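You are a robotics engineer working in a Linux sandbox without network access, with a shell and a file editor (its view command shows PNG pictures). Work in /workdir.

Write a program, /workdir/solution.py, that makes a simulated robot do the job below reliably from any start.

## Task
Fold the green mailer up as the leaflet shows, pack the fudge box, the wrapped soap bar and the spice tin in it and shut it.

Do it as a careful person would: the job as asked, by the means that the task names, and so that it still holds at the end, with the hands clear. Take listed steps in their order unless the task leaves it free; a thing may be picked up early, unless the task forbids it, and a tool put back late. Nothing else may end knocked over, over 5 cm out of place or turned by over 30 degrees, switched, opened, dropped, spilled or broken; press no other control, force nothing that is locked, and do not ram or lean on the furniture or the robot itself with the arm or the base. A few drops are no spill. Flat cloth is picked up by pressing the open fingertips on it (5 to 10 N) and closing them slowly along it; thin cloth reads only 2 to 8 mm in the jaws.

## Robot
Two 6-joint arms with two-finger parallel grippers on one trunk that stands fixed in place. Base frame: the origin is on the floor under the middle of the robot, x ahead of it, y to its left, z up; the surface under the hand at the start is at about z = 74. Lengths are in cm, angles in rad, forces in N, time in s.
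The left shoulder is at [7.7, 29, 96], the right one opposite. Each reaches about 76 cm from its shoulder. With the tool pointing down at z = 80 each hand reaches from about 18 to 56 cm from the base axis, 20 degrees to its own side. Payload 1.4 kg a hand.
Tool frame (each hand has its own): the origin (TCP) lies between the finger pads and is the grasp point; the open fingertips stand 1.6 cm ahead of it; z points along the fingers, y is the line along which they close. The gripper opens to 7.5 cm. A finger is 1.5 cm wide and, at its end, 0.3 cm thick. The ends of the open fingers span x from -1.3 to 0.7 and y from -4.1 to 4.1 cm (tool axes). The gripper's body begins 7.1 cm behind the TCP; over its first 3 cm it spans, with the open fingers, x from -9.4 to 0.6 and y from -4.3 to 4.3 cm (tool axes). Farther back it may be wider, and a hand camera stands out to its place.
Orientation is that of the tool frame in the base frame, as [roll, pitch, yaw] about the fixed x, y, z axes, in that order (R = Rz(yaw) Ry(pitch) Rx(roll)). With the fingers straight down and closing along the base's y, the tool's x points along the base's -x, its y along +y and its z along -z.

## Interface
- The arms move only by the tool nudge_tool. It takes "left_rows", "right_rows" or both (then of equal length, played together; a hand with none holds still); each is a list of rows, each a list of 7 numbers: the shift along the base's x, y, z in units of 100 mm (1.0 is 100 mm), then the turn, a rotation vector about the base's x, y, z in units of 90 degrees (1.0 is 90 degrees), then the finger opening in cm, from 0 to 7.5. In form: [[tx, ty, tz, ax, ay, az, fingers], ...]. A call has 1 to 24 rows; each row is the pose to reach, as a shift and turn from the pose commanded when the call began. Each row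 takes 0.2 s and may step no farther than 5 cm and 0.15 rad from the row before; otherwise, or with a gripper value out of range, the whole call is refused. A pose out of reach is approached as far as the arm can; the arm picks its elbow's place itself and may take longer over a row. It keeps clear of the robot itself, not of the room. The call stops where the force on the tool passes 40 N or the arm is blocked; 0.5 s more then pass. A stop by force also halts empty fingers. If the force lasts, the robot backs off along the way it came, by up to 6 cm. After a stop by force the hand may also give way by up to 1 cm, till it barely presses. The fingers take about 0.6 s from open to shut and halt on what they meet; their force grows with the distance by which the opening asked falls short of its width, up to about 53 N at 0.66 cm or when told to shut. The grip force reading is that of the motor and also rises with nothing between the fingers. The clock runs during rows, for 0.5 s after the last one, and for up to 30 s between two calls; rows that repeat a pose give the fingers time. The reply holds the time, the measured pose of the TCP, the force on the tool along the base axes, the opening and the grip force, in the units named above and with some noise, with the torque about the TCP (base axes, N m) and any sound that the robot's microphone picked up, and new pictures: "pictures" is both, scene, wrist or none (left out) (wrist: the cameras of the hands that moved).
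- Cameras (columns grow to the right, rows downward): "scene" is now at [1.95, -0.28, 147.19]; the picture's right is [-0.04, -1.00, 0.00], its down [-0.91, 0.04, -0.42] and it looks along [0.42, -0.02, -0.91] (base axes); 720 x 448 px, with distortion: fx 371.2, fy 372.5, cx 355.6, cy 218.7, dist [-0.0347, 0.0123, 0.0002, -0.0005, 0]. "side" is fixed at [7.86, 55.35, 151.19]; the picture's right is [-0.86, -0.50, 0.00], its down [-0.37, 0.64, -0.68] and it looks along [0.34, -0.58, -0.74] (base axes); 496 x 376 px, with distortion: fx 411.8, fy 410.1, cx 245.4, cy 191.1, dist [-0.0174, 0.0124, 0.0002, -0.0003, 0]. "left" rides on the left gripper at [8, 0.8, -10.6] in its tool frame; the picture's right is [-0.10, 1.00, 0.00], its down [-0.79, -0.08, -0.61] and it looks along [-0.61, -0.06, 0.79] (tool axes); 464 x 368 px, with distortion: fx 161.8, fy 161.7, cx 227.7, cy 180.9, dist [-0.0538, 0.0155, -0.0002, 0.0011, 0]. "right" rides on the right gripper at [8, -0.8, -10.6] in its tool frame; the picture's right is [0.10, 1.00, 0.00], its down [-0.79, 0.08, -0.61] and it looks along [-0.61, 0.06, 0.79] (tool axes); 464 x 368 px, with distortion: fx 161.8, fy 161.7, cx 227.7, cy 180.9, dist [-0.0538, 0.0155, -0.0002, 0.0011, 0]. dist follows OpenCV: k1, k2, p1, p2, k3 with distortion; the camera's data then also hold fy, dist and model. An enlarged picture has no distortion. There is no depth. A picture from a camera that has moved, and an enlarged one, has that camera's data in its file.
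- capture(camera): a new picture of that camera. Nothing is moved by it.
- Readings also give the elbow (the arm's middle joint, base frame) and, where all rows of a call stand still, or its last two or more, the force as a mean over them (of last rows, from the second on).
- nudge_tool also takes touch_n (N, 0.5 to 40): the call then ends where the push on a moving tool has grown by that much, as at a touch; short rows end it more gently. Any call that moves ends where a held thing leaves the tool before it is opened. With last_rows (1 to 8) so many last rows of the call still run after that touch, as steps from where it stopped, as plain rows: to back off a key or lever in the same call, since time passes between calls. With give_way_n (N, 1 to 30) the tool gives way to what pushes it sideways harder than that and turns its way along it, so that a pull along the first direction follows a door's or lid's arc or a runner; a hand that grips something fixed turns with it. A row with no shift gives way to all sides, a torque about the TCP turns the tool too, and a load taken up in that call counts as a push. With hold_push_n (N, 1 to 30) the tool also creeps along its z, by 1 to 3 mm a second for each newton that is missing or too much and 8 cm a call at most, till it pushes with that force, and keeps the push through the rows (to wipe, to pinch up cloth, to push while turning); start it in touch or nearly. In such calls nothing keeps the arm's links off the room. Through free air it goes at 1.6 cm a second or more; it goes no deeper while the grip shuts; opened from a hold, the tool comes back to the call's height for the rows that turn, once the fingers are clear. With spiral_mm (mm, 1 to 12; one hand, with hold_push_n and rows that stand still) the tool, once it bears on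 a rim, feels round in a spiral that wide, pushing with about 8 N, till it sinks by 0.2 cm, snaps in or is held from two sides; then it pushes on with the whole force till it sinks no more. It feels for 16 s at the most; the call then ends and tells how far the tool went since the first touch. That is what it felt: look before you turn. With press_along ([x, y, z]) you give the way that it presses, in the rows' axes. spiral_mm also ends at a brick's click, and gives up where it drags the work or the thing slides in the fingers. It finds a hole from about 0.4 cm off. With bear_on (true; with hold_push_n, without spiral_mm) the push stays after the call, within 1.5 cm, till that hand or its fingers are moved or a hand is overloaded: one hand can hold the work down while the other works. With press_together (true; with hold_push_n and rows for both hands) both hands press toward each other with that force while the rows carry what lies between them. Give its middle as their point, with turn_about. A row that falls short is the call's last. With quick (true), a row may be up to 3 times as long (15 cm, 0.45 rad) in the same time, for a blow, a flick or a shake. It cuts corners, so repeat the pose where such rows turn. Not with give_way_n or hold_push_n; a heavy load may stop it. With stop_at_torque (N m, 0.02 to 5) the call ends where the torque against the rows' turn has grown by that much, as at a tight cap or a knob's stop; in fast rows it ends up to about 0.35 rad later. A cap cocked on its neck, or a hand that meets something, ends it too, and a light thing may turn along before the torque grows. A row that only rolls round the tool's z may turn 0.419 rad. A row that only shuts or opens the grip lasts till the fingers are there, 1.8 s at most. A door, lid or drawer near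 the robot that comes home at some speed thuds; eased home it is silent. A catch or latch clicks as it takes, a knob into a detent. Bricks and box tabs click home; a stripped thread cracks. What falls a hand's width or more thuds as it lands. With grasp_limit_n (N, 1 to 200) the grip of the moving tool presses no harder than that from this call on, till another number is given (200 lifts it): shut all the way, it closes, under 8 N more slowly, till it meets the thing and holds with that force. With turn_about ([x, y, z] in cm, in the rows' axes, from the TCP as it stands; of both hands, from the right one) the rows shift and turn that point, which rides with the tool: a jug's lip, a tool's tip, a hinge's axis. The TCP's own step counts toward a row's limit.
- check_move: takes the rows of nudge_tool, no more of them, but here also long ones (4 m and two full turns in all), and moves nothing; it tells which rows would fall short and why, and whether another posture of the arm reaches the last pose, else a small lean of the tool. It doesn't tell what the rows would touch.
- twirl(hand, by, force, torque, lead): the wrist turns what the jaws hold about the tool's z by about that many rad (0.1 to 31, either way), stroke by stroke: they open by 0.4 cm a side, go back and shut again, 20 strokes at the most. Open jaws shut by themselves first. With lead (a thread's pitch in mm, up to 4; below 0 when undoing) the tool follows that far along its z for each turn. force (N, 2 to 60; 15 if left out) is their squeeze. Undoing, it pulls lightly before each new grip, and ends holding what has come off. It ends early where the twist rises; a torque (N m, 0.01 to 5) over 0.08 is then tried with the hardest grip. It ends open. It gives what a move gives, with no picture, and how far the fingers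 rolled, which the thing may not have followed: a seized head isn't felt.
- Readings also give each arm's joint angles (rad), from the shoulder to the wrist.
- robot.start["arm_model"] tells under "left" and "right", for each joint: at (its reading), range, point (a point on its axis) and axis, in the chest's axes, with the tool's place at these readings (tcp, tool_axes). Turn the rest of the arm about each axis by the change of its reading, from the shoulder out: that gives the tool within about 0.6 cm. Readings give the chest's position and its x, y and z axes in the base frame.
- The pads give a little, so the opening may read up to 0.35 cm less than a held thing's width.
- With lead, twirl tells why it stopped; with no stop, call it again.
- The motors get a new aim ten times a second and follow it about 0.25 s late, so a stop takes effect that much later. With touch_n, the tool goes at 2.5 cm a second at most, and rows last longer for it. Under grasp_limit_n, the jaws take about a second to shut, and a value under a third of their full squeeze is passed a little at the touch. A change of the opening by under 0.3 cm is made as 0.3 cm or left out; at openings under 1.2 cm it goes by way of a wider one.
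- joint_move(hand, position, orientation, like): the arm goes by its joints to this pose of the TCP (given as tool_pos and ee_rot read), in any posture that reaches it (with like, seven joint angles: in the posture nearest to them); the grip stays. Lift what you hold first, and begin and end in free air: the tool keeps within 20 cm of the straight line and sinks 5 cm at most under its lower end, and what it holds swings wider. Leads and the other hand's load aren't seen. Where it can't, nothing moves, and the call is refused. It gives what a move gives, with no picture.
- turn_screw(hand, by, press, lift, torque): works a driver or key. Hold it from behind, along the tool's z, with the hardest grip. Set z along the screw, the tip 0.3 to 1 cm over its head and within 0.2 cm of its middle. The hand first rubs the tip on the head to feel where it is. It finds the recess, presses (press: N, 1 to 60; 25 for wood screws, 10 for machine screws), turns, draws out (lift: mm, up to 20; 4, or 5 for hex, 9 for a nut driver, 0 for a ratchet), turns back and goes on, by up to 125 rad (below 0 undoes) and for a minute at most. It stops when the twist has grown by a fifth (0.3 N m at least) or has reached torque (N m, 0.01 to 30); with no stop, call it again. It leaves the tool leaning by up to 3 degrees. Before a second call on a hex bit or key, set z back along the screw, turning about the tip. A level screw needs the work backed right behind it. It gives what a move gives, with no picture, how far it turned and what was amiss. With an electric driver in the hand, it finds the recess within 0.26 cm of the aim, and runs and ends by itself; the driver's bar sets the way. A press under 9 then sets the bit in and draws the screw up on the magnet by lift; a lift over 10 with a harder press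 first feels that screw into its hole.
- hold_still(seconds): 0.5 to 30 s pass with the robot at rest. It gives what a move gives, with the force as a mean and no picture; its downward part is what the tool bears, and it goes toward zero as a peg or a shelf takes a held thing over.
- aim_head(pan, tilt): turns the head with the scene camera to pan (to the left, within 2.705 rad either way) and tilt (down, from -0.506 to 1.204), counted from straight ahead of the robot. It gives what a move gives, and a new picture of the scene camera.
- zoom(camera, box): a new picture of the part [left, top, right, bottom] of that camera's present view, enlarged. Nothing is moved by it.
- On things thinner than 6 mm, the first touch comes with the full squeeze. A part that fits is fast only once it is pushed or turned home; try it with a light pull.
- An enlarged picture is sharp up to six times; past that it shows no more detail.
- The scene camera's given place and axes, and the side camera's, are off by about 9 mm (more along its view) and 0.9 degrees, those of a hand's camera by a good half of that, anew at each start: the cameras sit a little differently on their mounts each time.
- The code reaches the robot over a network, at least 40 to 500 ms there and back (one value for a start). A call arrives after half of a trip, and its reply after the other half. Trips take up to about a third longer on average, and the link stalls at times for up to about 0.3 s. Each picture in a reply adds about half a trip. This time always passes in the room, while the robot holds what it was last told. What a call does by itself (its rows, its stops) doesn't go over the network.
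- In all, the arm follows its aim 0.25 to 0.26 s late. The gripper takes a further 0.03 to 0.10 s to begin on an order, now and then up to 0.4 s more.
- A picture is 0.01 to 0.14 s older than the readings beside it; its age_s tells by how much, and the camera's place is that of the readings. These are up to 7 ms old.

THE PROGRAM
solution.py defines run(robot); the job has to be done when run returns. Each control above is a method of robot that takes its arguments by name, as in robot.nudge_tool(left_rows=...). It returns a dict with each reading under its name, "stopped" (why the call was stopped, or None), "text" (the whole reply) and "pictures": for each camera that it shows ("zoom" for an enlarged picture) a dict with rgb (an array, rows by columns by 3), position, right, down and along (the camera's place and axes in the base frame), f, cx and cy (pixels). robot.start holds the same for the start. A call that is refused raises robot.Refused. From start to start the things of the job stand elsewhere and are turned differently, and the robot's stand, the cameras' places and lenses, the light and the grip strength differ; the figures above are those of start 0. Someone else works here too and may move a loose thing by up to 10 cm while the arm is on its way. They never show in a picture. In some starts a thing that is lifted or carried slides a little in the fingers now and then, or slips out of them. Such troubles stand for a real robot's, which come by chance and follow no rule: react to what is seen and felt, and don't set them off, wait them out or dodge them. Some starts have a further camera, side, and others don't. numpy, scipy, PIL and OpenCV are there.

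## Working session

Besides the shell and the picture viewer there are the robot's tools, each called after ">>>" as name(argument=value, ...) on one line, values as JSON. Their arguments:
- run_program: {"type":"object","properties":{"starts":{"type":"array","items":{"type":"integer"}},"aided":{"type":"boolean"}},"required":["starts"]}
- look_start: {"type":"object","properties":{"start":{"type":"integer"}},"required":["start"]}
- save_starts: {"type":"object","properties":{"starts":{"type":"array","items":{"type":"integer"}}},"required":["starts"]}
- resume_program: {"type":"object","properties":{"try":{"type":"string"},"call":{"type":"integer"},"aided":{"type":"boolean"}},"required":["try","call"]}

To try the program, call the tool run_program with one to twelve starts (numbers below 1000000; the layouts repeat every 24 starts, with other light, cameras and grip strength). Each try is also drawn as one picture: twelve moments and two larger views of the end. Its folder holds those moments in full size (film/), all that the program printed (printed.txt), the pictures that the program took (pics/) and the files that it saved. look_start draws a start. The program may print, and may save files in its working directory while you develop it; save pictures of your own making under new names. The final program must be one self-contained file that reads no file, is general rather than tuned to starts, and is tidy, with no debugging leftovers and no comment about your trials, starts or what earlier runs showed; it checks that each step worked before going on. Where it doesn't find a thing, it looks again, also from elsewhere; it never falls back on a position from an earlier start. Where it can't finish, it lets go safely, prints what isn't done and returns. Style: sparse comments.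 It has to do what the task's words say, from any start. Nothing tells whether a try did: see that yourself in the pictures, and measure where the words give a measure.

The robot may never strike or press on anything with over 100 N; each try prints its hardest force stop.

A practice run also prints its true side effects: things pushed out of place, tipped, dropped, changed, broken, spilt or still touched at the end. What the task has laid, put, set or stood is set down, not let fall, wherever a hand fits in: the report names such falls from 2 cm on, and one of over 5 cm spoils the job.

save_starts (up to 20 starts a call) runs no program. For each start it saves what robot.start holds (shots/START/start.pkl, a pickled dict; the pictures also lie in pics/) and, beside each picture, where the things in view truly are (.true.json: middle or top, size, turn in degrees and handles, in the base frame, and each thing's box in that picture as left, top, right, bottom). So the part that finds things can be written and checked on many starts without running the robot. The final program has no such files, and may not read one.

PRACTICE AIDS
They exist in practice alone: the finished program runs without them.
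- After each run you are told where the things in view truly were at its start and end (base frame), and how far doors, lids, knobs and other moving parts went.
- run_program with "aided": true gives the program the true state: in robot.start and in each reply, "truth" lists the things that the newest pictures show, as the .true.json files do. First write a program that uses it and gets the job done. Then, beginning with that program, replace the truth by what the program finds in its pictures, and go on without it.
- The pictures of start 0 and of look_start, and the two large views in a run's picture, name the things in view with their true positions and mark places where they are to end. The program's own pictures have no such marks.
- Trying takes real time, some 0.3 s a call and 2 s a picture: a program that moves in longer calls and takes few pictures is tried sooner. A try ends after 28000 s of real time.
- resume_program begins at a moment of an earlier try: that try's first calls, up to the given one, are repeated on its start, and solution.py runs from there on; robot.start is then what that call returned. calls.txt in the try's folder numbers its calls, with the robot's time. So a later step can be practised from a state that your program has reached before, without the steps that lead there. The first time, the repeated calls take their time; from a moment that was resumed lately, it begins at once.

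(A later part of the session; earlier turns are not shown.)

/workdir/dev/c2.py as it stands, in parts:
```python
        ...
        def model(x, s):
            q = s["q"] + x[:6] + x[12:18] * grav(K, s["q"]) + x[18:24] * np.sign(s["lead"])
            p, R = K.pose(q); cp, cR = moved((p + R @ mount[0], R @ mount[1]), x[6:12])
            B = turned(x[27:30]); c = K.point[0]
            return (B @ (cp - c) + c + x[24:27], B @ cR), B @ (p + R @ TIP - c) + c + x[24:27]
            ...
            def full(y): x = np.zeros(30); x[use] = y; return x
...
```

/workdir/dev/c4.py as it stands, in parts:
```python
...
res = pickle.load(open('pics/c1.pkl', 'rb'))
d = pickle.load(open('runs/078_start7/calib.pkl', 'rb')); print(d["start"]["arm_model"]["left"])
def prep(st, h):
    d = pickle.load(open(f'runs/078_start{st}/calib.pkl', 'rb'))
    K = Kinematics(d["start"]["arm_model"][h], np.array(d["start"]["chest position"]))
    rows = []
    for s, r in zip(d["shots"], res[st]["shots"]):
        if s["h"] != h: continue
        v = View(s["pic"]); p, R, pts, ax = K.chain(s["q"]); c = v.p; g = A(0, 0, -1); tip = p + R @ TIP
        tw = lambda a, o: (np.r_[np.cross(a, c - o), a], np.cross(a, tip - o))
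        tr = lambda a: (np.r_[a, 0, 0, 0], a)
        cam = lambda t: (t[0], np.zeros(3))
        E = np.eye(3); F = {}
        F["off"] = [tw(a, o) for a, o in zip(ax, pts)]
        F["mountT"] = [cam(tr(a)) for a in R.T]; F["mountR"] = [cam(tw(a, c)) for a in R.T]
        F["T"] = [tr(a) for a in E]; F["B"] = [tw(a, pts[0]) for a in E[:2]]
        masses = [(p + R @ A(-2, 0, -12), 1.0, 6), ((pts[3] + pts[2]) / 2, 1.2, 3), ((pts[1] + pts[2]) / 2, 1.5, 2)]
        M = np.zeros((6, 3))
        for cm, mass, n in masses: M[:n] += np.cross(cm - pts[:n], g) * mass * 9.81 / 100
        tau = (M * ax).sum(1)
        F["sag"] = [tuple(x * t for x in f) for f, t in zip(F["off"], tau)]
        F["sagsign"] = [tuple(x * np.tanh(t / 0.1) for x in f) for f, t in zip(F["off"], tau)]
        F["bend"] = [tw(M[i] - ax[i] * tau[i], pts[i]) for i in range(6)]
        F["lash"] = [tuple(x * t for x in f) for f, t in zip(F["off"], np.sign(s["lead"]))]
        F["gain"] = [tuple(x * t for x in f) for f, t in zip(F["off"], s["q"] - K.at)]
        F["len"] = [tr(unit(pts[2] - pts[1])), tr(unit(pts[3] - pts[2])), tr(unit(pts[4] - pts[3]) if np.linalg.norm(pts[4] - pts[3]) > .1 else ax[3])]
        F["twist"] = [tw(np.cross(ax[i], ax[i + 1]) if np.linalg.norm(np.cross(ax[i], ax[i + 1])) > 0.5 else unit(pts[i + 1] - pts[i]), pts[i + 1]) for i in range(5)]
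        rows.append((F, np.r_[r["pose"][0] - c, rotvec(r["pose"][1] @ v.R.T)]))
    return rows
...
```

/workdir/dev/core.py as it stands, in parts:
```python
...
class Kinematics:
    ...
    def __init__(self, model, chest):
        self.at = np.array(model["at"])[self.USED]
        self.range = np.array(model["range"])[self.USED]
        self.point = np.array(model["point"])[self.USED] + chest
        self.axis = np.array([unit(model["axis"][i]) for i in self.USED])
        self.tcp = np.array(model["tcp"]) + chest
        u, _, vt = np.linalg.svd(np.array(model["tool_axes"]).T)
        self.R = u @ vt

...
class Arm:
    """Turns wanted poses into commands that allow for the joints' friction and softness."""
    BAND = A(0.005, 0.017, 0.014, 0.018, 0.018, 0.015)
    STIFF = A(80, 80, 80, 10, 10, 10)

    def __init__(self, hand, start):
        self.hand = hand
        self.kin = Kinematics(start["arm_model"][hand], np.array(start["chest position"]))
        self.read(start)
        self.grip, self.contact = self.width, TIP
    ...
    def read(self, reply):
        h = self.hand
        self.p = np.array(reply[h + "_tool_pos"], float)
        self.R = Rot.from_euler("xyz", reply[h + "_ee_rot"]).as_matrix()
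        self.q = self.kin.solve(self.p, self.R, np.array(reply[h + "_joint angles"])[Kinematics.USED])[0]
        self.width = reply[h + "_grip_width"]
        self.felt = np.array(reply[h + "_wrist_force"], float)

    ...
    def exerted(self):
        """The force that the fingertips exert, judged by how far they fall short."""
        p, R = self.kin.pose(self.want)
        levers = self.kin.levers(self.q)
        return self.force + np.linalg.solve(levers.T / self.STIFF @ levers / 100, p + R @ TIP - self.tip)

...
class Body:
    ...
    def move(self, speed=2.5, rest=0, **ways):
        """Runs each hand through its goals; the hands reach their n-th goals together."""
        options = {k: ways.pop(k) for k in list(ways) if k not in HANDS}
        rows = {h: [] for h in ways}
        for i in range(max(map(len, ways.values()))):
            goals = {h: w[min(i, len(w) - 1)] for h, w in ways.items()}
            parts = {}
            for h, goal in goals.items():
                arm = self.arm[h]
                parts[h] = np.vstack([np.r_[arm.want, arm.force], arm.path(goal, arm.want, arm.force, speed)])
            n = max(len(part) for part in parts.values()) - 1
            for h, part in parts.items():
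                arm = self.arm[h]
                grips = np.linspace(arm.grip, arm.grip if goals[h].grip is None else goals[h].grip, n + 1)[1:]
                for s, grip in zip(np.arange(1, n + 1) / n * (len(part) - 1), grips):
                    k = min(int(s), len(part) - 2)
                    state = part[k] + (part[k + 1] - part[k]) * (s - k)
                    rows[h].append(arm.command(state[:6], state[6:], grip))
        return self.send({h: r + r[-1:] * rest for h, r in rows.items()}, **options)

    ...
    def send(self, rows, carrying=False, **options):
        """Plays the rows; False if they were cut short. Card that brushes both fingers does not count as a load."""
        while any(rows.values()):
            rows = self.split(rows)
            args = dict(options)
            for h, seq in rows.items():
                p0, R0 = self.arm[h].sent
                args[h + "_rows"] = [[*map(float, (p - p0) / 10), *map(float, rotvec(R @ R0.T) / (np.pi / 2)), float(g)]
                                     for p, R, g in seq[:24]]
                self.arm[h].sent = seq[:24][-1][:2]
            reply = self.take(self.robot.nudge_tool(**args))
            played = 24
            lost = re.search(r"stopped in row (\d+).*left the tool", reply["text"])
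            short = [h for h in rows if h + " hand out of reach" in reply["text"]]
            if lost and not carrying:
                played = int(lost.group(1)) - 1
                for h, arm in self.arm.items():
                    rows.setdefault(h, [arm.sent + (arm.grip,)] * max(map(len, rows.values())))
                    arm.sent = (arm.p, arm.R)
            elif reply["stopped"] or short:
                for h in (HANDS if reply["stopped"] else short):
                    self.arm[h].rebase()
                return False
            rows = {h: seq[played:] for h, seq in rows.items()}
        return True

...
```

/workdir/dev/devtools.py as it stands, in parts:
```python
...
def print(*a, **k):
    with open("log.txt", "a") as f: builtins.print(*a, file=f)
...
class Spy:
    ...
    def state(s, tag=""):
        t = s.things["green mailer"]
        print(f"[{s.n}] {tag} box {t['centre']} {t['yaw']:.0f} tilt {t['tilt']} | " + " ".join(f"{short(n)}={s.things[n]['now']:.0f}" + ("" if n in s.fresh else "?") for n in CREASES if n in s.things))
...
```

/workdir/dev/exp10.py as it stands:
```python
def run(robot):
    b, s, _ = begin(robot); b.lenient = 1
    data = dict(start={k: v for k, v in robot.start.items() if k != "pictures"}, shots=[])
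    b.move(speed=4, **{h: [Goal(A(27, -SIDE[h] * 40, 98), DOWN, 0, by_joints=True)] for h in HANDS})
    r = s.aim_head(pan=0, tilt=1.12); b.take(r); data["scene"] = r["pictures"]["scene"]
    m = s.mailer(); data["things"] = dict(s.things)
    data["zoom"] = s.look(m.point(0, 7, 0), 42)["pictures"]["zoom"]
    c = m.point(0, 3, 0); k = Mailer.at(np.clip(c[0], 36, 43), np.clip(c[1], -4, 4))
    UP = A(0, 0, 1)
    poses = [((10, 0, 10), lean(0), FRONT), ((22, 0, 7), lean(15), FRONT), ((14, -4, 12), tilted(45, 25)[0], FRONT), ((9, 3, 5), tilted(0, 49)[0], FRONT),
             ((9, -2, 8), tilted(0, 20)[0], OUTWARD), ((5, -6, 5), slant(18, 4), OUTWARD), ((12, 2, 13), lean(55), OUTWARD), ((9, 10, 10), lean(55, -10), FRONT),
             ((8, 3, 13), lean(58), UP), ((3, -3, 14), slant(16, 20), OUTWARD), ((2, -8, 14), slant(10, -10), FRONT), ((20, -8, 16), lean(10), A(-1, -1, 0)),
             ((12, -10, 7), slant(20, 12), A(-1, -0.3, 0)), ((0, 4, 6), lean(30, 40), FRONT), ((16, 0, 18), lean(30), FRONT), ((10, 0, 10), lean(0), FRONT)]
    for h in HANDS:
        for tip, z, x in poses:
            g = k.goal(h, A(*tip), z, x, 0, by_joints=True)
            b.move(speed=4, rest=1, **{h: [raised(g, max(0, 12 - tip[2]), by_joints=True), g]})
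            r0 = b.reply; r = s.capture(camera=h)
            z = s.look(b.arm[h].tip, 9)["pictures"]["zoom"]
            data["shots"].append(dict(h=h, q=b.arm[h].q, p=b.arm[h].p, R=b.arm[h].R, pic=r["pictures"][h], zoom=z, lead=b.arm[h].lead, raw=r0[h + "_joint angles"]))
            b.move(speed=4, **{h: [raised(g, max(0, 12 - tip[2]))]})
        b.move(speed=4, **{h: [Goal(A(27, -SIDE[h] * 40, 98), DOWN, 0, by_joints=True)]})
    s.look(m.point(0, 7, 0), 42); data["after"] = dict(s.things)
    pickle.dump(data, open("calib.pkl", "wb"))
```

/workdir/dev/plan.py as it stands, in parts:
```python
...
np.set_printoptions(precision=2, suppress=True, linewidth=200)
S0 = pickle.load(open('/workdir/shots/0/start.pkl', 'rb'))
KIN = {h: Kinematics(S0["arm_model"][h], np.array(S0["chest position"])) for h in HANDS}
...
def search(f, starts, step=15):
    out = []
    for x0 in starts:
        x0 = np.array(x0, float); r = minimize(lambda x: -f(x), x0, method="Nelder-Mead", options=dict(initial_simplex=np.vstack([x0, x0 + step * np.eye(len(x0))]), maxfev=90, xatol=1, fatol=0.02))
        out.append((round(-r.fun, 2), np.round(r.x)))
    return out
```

View /workdir/pics/m.png

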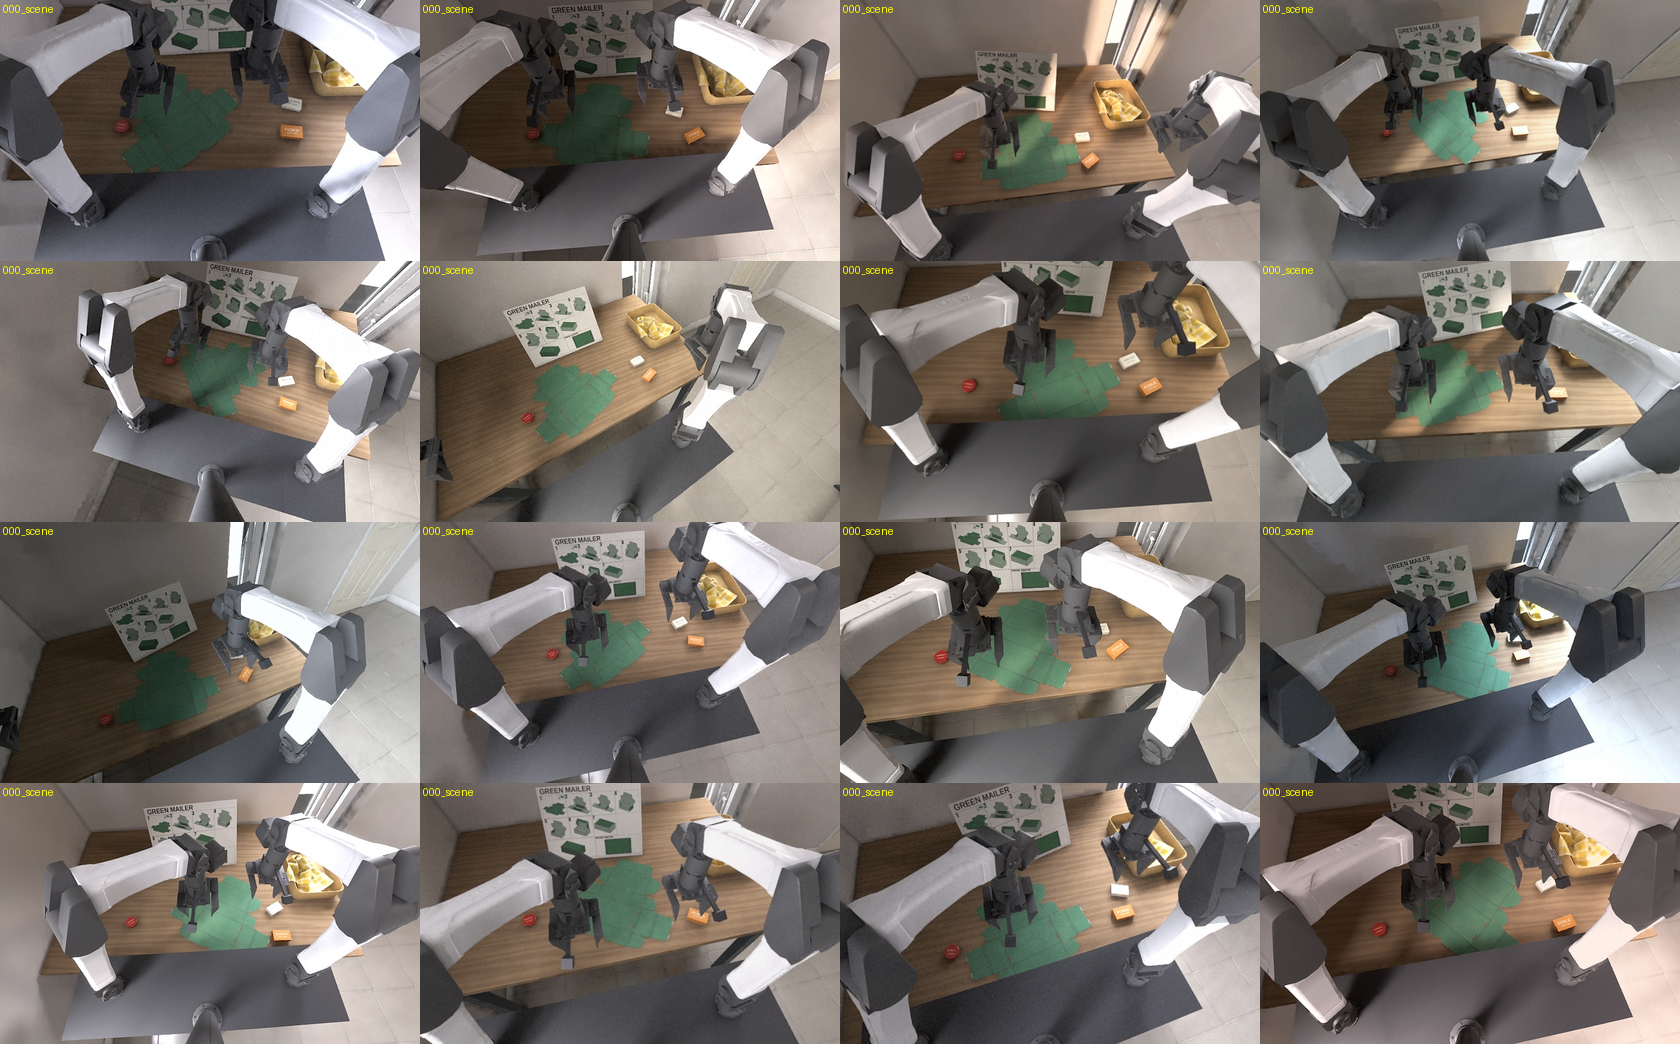

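```bash
mkdir -p /workdir/src && cd /workdir && cat > src/a_motion.py <<'E'
"""Folds the green mailer, packs the fudge, the soap and the tin in it, and shuts it."""
import copy
import re

import cv2
import numpy as np
from scipy import ndimage
from scipy.optimize import least_squares
from scipy.spatial.transform import Rotation

HANDS = ("left", "right")
SIDE = {"left": -1, "right": 1}
OTHER = {"left": "right", "right": "left"}
TABLE = 74.0
rad, ramp, norm = np.radians, np.interp, np.linalg.norm


class Stopped(Exception):
    """A move was cut short."""


class Stuck(Exception):
    """A step could not be done."""


def vec(*values):
    return np.array(values, float)


def unit(v):
    return np.asarray(v, float) / norm(v)


def turned(vector):
    return cv2.Rodrigues(np.asarray(vector, float))[0]


def rotvec(R):
    return Rotation.from_matrix(R).as_rotvec()


def rot(axis, degrees):
    return turned(unit(axis) * rad(degrees))


def cos_sin(degrees):
    return np.cos(rad(degrees)), np.sin(rad(degrees))


def frame(z, x):
    z = unit(z)
    x = unit(x - z * (x @ z))
    return np.stack([x, np.cross(z, x), z], 1)


def twist(point, axis):
    S = np.zeros((4, 4))
    S[:3, :3] = np.cross(np.eye(3), axis)
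    S[:3, 3] = np.cross(point, axis)
    return S


def swings(twists, angles):
    a = np.asarray(angles)[..., None, None]
    return np.eye(4) + np.sin(a) * twists + (1 - np.cos(a)) * (twists @ twists)


def carried(T, points):
    return (T[..., :3, :3] @ points[..., None])[..., 0] + T[..., :3, 3]


X, Y, Z = np.eye(3)
TCP, TIP, PALM = vec(0, 0, 0), vec(0, 0, 1.6), vec(0.6, 0, -7.1)


# ---------------------------------------------------------------- the arms

class Kinematics:
    JOINTS = [0, 1, 3, 4, 5, 6]

    def __init__(self, model, chest):
        self.at = np.array(model["at"])[self.JOINTS]
        self.low, self.high = np.array(model["range"])[self.JOINTS].T
        self.point = np.array(model["point"])[self.JOINTS] + chest
        self.axis = np.array([unit(model["axis"][i]) for i in self.JOINTS])
        self.tcp = np.array(model["tcp"]) + chest
        self.R = Rotation.from_matrix(np.array(model["tool_axes"]).T).as_matrix()
        self.twists = np.array([twist(p, a) for p, a in zip(self.point, self.axis)])

    def corrected(self, offsets, shift, tilt):
        new, B, foot = copy.copy(self), turned([*tilt, 0]), self.point[0]
        new.at, new.axis, new.R = self.at - offsets, self.axis @ B.T, B @ self.R
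        new.point, new.tcp = ((p - foot) @ B.T + foot + shift for p in (self.point, self.tcp))
        new.twists = np.array([twist(p, a) for p, a in zip(new.point, new.axis)])
        return new

    def links(self, q):
        T = swings(self.twists, q - self.at)
        for i in range(1, 6):
            T[..., i, :, :] = T[..., i - 1, :, :] @ T[..., i, :, :]
        return T

    def pose(self, q):
        T = self.links(q)[..., 5, :, :]
        return carried(T, self.tcp), T[..., :3, :3] @ self.R

    def jacobian(self, q, at=TCP):
        T = self.links(q)
        axes = (T[:, :3, :3] @ self.axis[..., None])[..., 0]
        return np.cross(axes, carried(T[5], self.tcp + self.R @ at) - carried(T, self.point)), axes

    def solve(self, p, R, q):
        low = np.maximum(self.low + 0.04, [-9, -9, 0.35, -9, -9, -9])
        for _ in range(50):
            pq, Rq = self.pose(q)
            miss = np.r_[p - pq, 20 * rotvec(R @ Rq.T)]
            if norm(miss) < 3e-3:
                break
            levers, axes = self.jacobian(q)
            J = np.r_[levers.T, 20 * axes.T]
            step = J.T @ np.linalg.solve(J @ J.T + 0.5 * np.eye(6), miss)
            q = np.clip(q + step * min(1, 0.4 / (np.abs(step).max() + 1e-9)), low, self.high - 0.04)
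        return q, norm(miss)

    def reach(self, goal):
        """The joint angles for a goal, sought from a middling posture, and by how much they miss it."""
        ahead = goal.p - 20 * goal.R[:, 2] - self.point[0]
        home = self.point[3] - self.point[0]
        pan = np.arctan2(np.cross(home, ahead) @ self.axis[0], home[:2] @ ahead[:2])
        seeds = [vec(self.at[0] + pan, 0.5, 1.7, 1.0, 1.57, roll) for roll in (0, -1.4, 1.4)]
        return min((self.solve(goal.p, goal.R, q) for q in seeds), key=lambda found: round(found[1], 2))

    def spheres(self, q, grip, load=0):
        """Balls that fill the hand, a load of that radius in it, and the forearm."""
        balls = [(0, 0, 0.5, load)] if load else []
        for z, back, thick in ((1.3, 0.9, 0.35), (0.2, 1.7, 0.5), (-1.2, 2.9, 0.75), (-2.6, 4.2, 1.1), (-4, 5.6, 1.6), (-5.6, 7.8, 2.3)):
            balls += [(x, side * (grip + thick) / 2, z, max(thick / 2, 0.4))
                      for x in np.linspace(0.4 - back, 0.2, int(back / 1.7) + 2) for side in (-1, 1)]
        wide = max(5, grip / 2 + 2.7) - 1.5
        balls += [(x, y, -8.6, 1.7) for x in np.linspace(-8.1, -0.7, 5) for y in np.linspace(-wide, wide, 4)]
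        balls += [(-4.4, 0, z, 3.2) for z in (-12, -14.5, -17)] + [(x, 0, -12.8, 0.9) for x in (0, 2, 4, 6)] + [(8.7, 0, -11.7, 2.5)]
        balls, T = np.array(balls), self.links(q)
        hand = (balls[:, :3] @ self.R.T + self.tcp) @ T[..., 5, :3, :3].swapaxes(-1, -2) + T[..., 5, None, :3, 3]
        mix = np.zeros((9, 6))
        mix[:6, 2], mix[:6, 3] = np.linspace(1, 0, 6), np.linspace(0, 1, 6)
        mix[6:, 3], mix[6:, 4], mix[6:, 5] = (0.5, 0, 0), (0.5, 1, 0), (0, 0, 1)
        return np.concatenate([hand, mix @ carried(T, self.point)], -2), np.r_[balls[:, 3], [4.2] * 9]


class Goal:
    """A pose of the TCP, a finger opening, and the force that the hand is to exert there."""

    def __init__(self, p, R, grip=None, force=(0, 0, 0), q=None):
        self.p, self.R, self.grip, self.force, self.q = np.asarray(p, float), R, grip, np.array(force, float), q

    def shifted(self, by):
        return Goal(self.p + by, self.R, self.grip)

    def raised(self, by):
        return self.shifted(Z * by)

    def backed(self, by):
        return self.shifted(-self.R[:, 2] * by)

    def slack(self):
        return self.shifted(0)

    def pushing(self, force):
        return Goal(self.p, self.R, self.grip, self.force + force)

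    def opened(self, grip):
        return Goal(self.p, self.R, grip, self.force)


class Arm:
    """Turns wanted poses into commands that allow for the joints' friction and softness."""
    FRICTION = vec(0.005, 0.017, 0.014, 0.018, 0.018, 0.015)
    STIFFNESS = vec(80, 80, 80, 10, 10, 10) * 100

    def __init__(self, hand, start):
        self.hand, self.contact = hand, TIP
        self.nominal = self.kin = Kinematics(start["arm_model"][hand], np.array(start["chest position"]))
        self.read(start)
        self.rebase()

    def read(self, reply):
        h = self.hand
        self.reading = np.array(reply[h + "_tool_pos"], float), Rotation.from_euler("xyz", reply[h + "_ee_rot"]).as_matrix()
        self.q = self.nominal.solve(*self.reading, np.array(reply[h + "_joint angles"])[Kinematics.JOINTS])[0]
        self.width = reply[h + "_grip_width"]

    def rebase(self):
        self.sent, self.want, self.lead, self.force = self.reading, self.q, np.zeros(6), np.zeros(3)
        self.grip = getattr(self, "grip", float(np.clip(self.width, 0, 7.5)))

    def point(self, at=TIP):
        p, R = self.kin.pose(self.q)
        return p + R @ at

    @property
    def here(self):
        return Goal(*self.kin.pose(self.q), self.grip)

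    @property
    def shortfall(self):
        p, R = self.kin.pose(self.want)
        return p + R @ TIP - self.point()

    @property
    def exerted(self):
        """The force that the fingertips exert, judged by how far they fall short."""
        levers = self.kin.jacobian(self.q, TIP)[0]
        return self.force + np.linalg.solve(levers.T / self.STIFFNESS @ levers, self.shortfall)

    def path(self, goal, speed):
        """Joint angles and forces, row by row, from the last command to the goal."""
        q, (p, R) = self.want, self.kin.pose(self.want)
        if goal.q is not None:
            probe = self.kin.pose(np.linspace(q, goal.q, 7))[0]
            n = int(max(norm(np.diff(probe, axis=0), axis=1).sum() / speed, np.abs(goal.q - q).max() / 0.1)) + 1
            qs = np.linspace(q, goal.q, n + 1)
        else:
            turn = rotvec(goal.R @ R.T)
            n = int(max(norm(goal.p - p) / speed, norm(turn) / 0.08, norm(goal.force - self.force) / 4)) + 1
            qs = [q]
            for s in np.arange(1, n + 1) / n:
                qs.append(self.kin.solve(p + (goal.p - p) * s, turned(turn * s) @ R, qs[-1])[0])
        return np.c_[qs, np.linspace(self.force, goal.force, n + 1)]

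    def command(self, q, force, grip):
        self.lead = np.clip(self.lead + (q - self.want) * 4, np.minimum(-self.FRICTION, self.lead),
                            np.maximum(self.FRICTION, self.lead))
        self.want, self.force, self.grip = q, force, grip
        aim = q + self.lead + self.kin.jacobian(q, self.contact)[0] @ force / self.STIFFNESS
        return self.nominal.pose(np.clip(aim, self.kin.low + 0.01, self.kin.high - 0.01)) + (grip,)

    def correction(self):
        error = self.want - self.q
        held, way = self.nominal.solve(*self.sent, self.q)[0] - self.q, np.sign(error)
        self.lead = np.where(np.abs(error) > 0.002, way * np.clip(held * way, 0.85 * self.FRICTION, 0.05), held - error)
        return self.command(self.want, self.force, self.grip)


class Body:
    def __init__(self, robot):
        self.robot, self.heard = robot, ""
        self.arm = {h: Arm(h, robot.start) for h in HANDS}

    def move(self, ways, speed=2.5, rest=0, **options):
        """Runs each hand through its goals; the hands reach their n-th goals together."""
        rows = {h: [] for h in ways}
        for i in range(max(map(len, ways.values()))):
            goals = {h: way[min(i, len(way) - 1)] for h, way in ways.items()}
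            paths = {h: self.arm[h].path(goal, speed) for h, goal in goals.items()}
            n = max(map(len, paths.values())) - 1
            for h, path in paths.items():
                arm, grip = self.arm[h], goals[h].grip
                grips = np.linspace(arm.grip, arm.grip if grip is None else grip, n + 1)
                states = np.array([ramp(np.linspace(0, len(path) - 1, n + 1), range(len(path)), c) for c in path.T]).T
                rows[h] += [arm.command(state[:6], state[6:], g) for state, g in zip(states[1:], grips[1:])]
        self.play({h: seq + seq[-1:] * rest for h, seq in rows.items()}, **options)

    def settle(self, *hands):
        for _ in range(2):
            off = [h for h in hands if norm(self.arm[h].shortfall) > 0.15]
            self.play({h: [self.arm[h].correction()] * 2 for h in off})

    def fingers(self, grips, rest=3, **options):
        for h, grip in grips.items():
            self.arm[h].grip = grip
        self.play({h: [self.arm[h].sent + (grip,)] * rest for h, grip in grips.items()}, **options)

    def play(self, rows, carrying=False, **options):
        """Plays rows of commanded poses. Unless the hand is carrying, card that leaves the fingers is no loss."""
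        self.heard = ""
        while any(rows.values()):
            rows, args = self.shortened(rows), dict(options)
            for h, seq in rows.items():
                p0, R0 = self.arm[h].sent
                args[h + "_rows"] = [[*map(float, (p - p0) / 10), *map(float, rotvec(R @ R0.T) / (np.pi / 2)), float(grip)]
                                     for p, R, grip in seq[:24]]
                self.arm[h].sent = seq[:24][-1][:2]
            reply = self.robot.nudge_tool(**args)
            self.heard += reply["text"]
            for arm in self.arm.values():
                arm.read(reply)
            played, lost = 24, re.search(r"stopped in row (\d+).*left the tool", reply["text"])
            short = [h for h in rows if h + " hand out of reach" in reply["text"]]
            if lost and not carrying:
                played, count = int(lost.group(1)) - 1, max(map(len, rows.values()))
                for h, arm in self.arm.items():
                    rows.setdefault(h, [arm.sent + (arm.grip,)] * count)
                    arm.sent = arm.reading
            elif reply["stopped"] or short:
                for h in HANDS if reply["stopped"] else short:
                    self.arm[h].rebase()
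                raise Stopped(reply["stopped"] or "out of reach")
            rows = {h: seq[played:] for h, seq in rows.items()}

    def shortened(self, rows):
        """The same rows, with more put in wherever a step would be too long."""
        out, last = {h: [] for h in rows}, {h: self.arm[h].sent for h in rows}
        for step in zip(*rows.values()):
            step = dict(zip(rows, step))
            turn = {h: rotvec(step[h][1] @ last[h][1].T) for h in rows}
            n = 1 + int(max(max(norm(step[h][0] - last[h][0]) / 4.8, norm(turn[h]) / 0.145) for h in rows))
            for h, (p, R, grip) in step.items():
                p0, R0 = last[h]
                out[h] += [(p0 + (p - p0) * s, turned(turn[h] * s) @ R0, grip) for s in np.arange(1, n + 1) / n]
                last[h] = (p, R)
        return out


E
cat > src/b_model.py <<'E'
# ---------------------------------------------------------------- the mailer
# Its axes: u along it to the right, v toward the lid, z up. Each panel has its parent, a point and
# the direction of its crease, and its outline on the flat blank.

def blank_panels():
    def mirrored(half):
        return half + [(-u, v) for u, v in half[::-1]]

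    notch = [(1.05 * np.cos(a), -11.8 + 1.05 * np.sin(a)) for a in rad([72, 36, 0])]
    panels = {
        "base": (None, (0, 0), (1, 0), mirrored([(9.8, -5.65), (9.8, 5.65)])),
        "front": ("base", (0, -5.65), (-1, 0), mirrored(notch + [(9.5, -11.8), (9.5, -5.65)])),
        "back": ("base", (0, 5.65), (1, 0), mirrored([(9.5, 5.65), (9.5, 11.75)])),
        "lid": ("back", (0, 11.75), (1, 0), mirrored([(8.73, 11.75), (8.73, 22.8)])),
        "flap": ("lid", (0, 22.8), (1, 0), mirrored([(8.26, 22.8), (8.26, 26.2), (7.9, 27.25), (7.2, 27.95), (6.2, 28.3)])),
    }
    ear = [(9.5, 6.1), (14.3, 6.1), (14.76, 6.55), (14.76, 9.98), (12.25, 11.4), (9.5, 11.62)]
    wing = [(8.73, 11.95), (10.15, 12.5), (11.25, 13.2), (12.35, 14.35), (13.3, 15.7), (13.93, 16.85), (13.93, 20.28), (8.73, 22.17)]
    for h, s in SIDE.items():
        for name, parent, outline in (
                ("outer", "base", [(9.8, -5.8), (15.93, -5.8), (15.93, 5.8), (9.8, 5.8)]),
                ("top", h + " outer", [(15.93, -5.42), (16.57, -5.42), (16.57, 5.42), (15.93, 5.42)]),
                ("inner", h + " top", [(16.57, -5.39), (22.56, -5.07), (22.56, 5.07), (16.57, 5.39)]),
                ("front ear", "front", [(u, -v) for u, v in ear[::-1]]), ("back ear", "back", ear), ("wing", "lid", wing)):
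            panels[h + " " + name] = (parent, (s * outline[0][0], 0), (0, -s), [(s * u, v) for u, v in outline[::s]])
    return panels


CARD = 0.3
PANELS = blank_panels()
NAMES = list(PANELS)
PARENTS = [NAMES.index(p[0] or "base") for p in PANELS.values()]
HINGES = np.array([twist(vec(*p[1], 0), vec(*p[2], 0)) for p in PANELS.values()])
OUTLINES = [np.array(p[3]) for p in PANELS.values()]


def panel_map():
    """Which panel covers each millimetre of the blank (-1: none)."""
    cells = np.full((640, 640), -1, np.int16)
    for i, outline in enumerate(OUTLINES):
        cv2.fillPoly(cells, [np.round((outline[:, ::-1] + 32) * 80).astype(np.int32)], i, shift=3)
    return cells


PANEL_MAP = panel_map()


def panel_at(uv):
    cell = np.clip(uv * 10 + 320.5, 0, 639).astype(int)
    return PANEL_MAP[cell[..., 0], cell[..., 1]]


def placements(states):
    """The panels' frames for states of x, y, turn and the creases' folds (cm and degrees)."""
    T = swings(HINGES, rad(states[..., 2:]))
    c, s = cos_sin(states[..., 2] - 90)
    T[..., 0, :, :] = np.eye(4)
    T[..., 0, 0, 0], T[..., 0, 0, 1], T[..., 0, 1, 0], T[..., 0, 1, 1] = c, -s, s, c
    T[..., 0, :2, 3], T[..., 0, 2, 3] = states[..., :2], TABLE + CARD / 2
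    for i in range(1, len(NAMES)):
        T[..., i, :, :] = T[..., PARENTS[i], :, :] @ T[..., i, :, :]
    return T


class Mailer:
    """Where the mailer lies, and how far each crease is folded."""

    def __init__(self, state):
        self.state = np.r_[state, np.zeros(len(NAMES) + 2 - len(state))]
        self.x, self.y, self.turn = self.state[:3]
        self.origin, self.R = vec(self.x, self.y, TABLE), rot(Z, self.turn - 90)

    def __getitem__(self, crease):
        return self.state[NAMES.index(crease) + 2]

    def folded(self, folds):
        return Mailer(np.r_[self.state[:3], [folds.get(name, self[name]) for name in NAMES[1:]]])

    def at(self, x, y, turn=0):
        return Mailer(np.r_[x, y, turn, self.state[3:]])

    def pitched(self, degrees, lift):
        """Tipped over its back crease, or for a negative angle over its front crease."""
        new, pivot, R = copy.copy(self), Y * np.copysign(5.65, degrees), rot(X, -degrees)
        new.origin, new.R = self.point(pivot - R @ pivot + Z * lift), self.R @ R
        return new

    def point(self, local):
        return self.origin + local @ self.R.T

    def local(self, point, hand="right"):
        return (point - self.origin) @ self.R * vec(SIDE[hand], 1, 1)

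    def surface(self):
        uv = np.mgrid[-23:23:0.6, -12:29:0.6].reshape(2, -1).T
        panel = panel_at(uv)
        return carried(placements(self.state)[panel], np.c_[uv, np.zeros(len(uv))])[panel >= 0]

    def goal(self, hand, point, z, x, grip=None, force=(0, 0, 0), at=TIP):
        """Brings the tool's point `at` to a point. It is given for the right hand; the left gets the mirror image."""
        mirror = vec(SIDE[hand], 1, 1)
        R = self.R @ frame(mirror * z, mirror * x)
        return Goal(self.point(mirror * point) - R @ (at * vec(1, SIDE[hand], 1)), R, grip, self.R @ (mirror * force))


# ---------------------------------------------------------------- ways through free air

class Room:
    """Distances to the table, the robot's front, some points and some balls."""
    CORNER, CELLS = vec(8, -64, TABLE), (80, 128, 44)

    def __init__(self, points, balls=((), ())):
        free = np.ones(self.CELLS, bool)
        cells = np.round(points - self.CORNER).astype(int)
        free[tuple(cells[((cells >= 0) & (cells < self.CELLS)).all(1)].T)] = False
        for centre, radius in zip(*balls):
            low, high = (np.clip(centre - self.CORNER + way * radius + 0.5, 0, self.CELLS).astype(int) for way in (-1, 1))
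            block = tuple(map(slice, low, high))
            free[block] &= norm(np.moveaxis(np.mgrid[block], 0, -1) + self.CORNER - centre, axis=-1) > radius
        self.distance = ndimage.distance_transform_edt(free).astype(np.float32) - 0.2

    def clearance(self, points):
        cells = np.clip(points - self.CORNER + 0.5, 0, np.array(self.CELLS) - 1).astype(int)
        front = np.maximum(points[..., 0] - 14.5, points[..., 2] - 90)
        beyond = np.maximum(points[..., 2] - TABLE - self.CELLS[2], 0)
        return np.minimum(self.distance[cells[..., 0], cells[..., 1], cells[..., 2]] + beyond,
                          np.minimum(points[..., 2] - TABLE + 0.7, front))

    def route(self, arm, goal, load=0):
        """Goals that take the arm to a goal: straight by its joints if that is clear, else by two postures on the way."""
        kin, grip = arm.kin, arm.grip if goal.grip is None else goal.grip
        start, end = arm.want, kin.reach(goal)[0]
        blend = np.array([ramp(np.linspace(0, 3, 37), range(4), row) for row in np.eye(4)]).T

        def costs(vias):
            nodes = np.concatenate([np.tile(start, (len(vias), 1, 1)), vias, np.tile(end, (len(vias), 1, 1))], 1)
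            points, radii = kin.spheres(blend @ nodes, grip, load)
            danger = np.maximum(2.4 + 0.3 * radii - (self.clearance(points) - radii), 0).max(-1) ** 3
            steps = norm(np.diff(points[:, :, ::6], axis=1), axis=-1).max(-1)
            return steps.sum(-1), (steps * 2 * (danger[:, 1:] + danger[:, :-1])).sum(-1)

        best = np.linspace(start, end, 4)[1:3]
        if costs(best[None])[1][0] < 6:
            return [Goal(goal.p, goal.R, grip, q=end)]
        outward = -Y * SIDE[arm.hand]
        near = [[q] + [kin.solve(p + shift, R, q)[0] for shift in
                       (-7 * R[:, 2], 9 * Z, 10 * outward + 4 * Z, 6 * Z - 7 * X, 16 * outward + 10 * Z - 5 * X)]
                for q in (start, end) for p, R in [kin.pose(q)]]
        vias = np.array([best] + [[a, b] for a in near[0] for b in near[1]])
        noise, low = np.random.default_rng(0), np.maximum(kin.low + 0.06, [-9, -9, 0.5, -9, -9, -9])
        for spread in np.geomspace(0.25, 0.04, 9):
            kept = vias[np.argsort(sum(costs(vias)))[:4]]
            changes = noise.normal(size=(10, 4, 2, 6)) * (noise.random((10, 4, 2, 6)) < 0.5) * vec(0.5, 0.6, 0.7, 1, 1, 1.5)
            vias = np.r_[kept, np.clip(kept + spread * changes, low, kin.high - 0.06).reshape(-1, 2, 6)]
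        return [Goal(*kin.pose(q), grip, q=q) for q in (*vias[np.argmin(sum(costs(vias)))], end)]


E
cat > dev/t6.py <<'E'
import pickle, time
exec(open('/workdir/src/a_motion.py').read() + open('/workdir/src/b_model.py').read())
np.set_printoptions(precision=2, suppress=True, linewidth=200)
S = pickle.load(open('shots/0/start.pkl', 'rb')); a = Arm("right", S); print(a.here.p, S["right_tool_pos"])
m = Mailer([38, 0, 0]).folded({"front": 85, "back": 85})
t = time.time(); room = Room(m.surface(), Arm("left", S).kin.spheres(Arm("left", S).q, 0)); print(time.time() - t)
g = m.goal("right", vec(12, 10, 6), -vec(1, 0, 1), -Y, 0); t = time.time(); print(a.kin.reach(g), time.time() - t)
a.want = a.kin.reach(m.goal("right", vec(6, -1, 8), -vec(0, -.5, 1), -Y, 0))[0]
t = time.time(); r = room.route(a, g); print(time.time() - t, [m.local(x.p) for x in r])
print(placements(m.state)[NAMES.index("lid")], len(a.kin.spheres(a.q, 0)[1]))
E
python3 dev/t6.py
```

```text
[ 30.63 -12.54  99.77] [30.63, -12.54, 99.77]
0.046324729919433594
(array([0.11, 0.94, 1.34, 0.76, 0.79, 0.15]), np.float64(3.345486204052731e-05)) 0.002956867218017578
0.08695459365844727 [array([19.05, -3.48, 13.38]), array([19.13,  9.09,  8.69]), array([13.13, 10.  ,  7.13])]
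[[ 0.    0.09 -1.   43.16]
 [-1.    0.   -0.    0.  ]
 [ 0.    1.    0.09 68.52]
 [ 0.    0.    0.    1.  ]] 83
```

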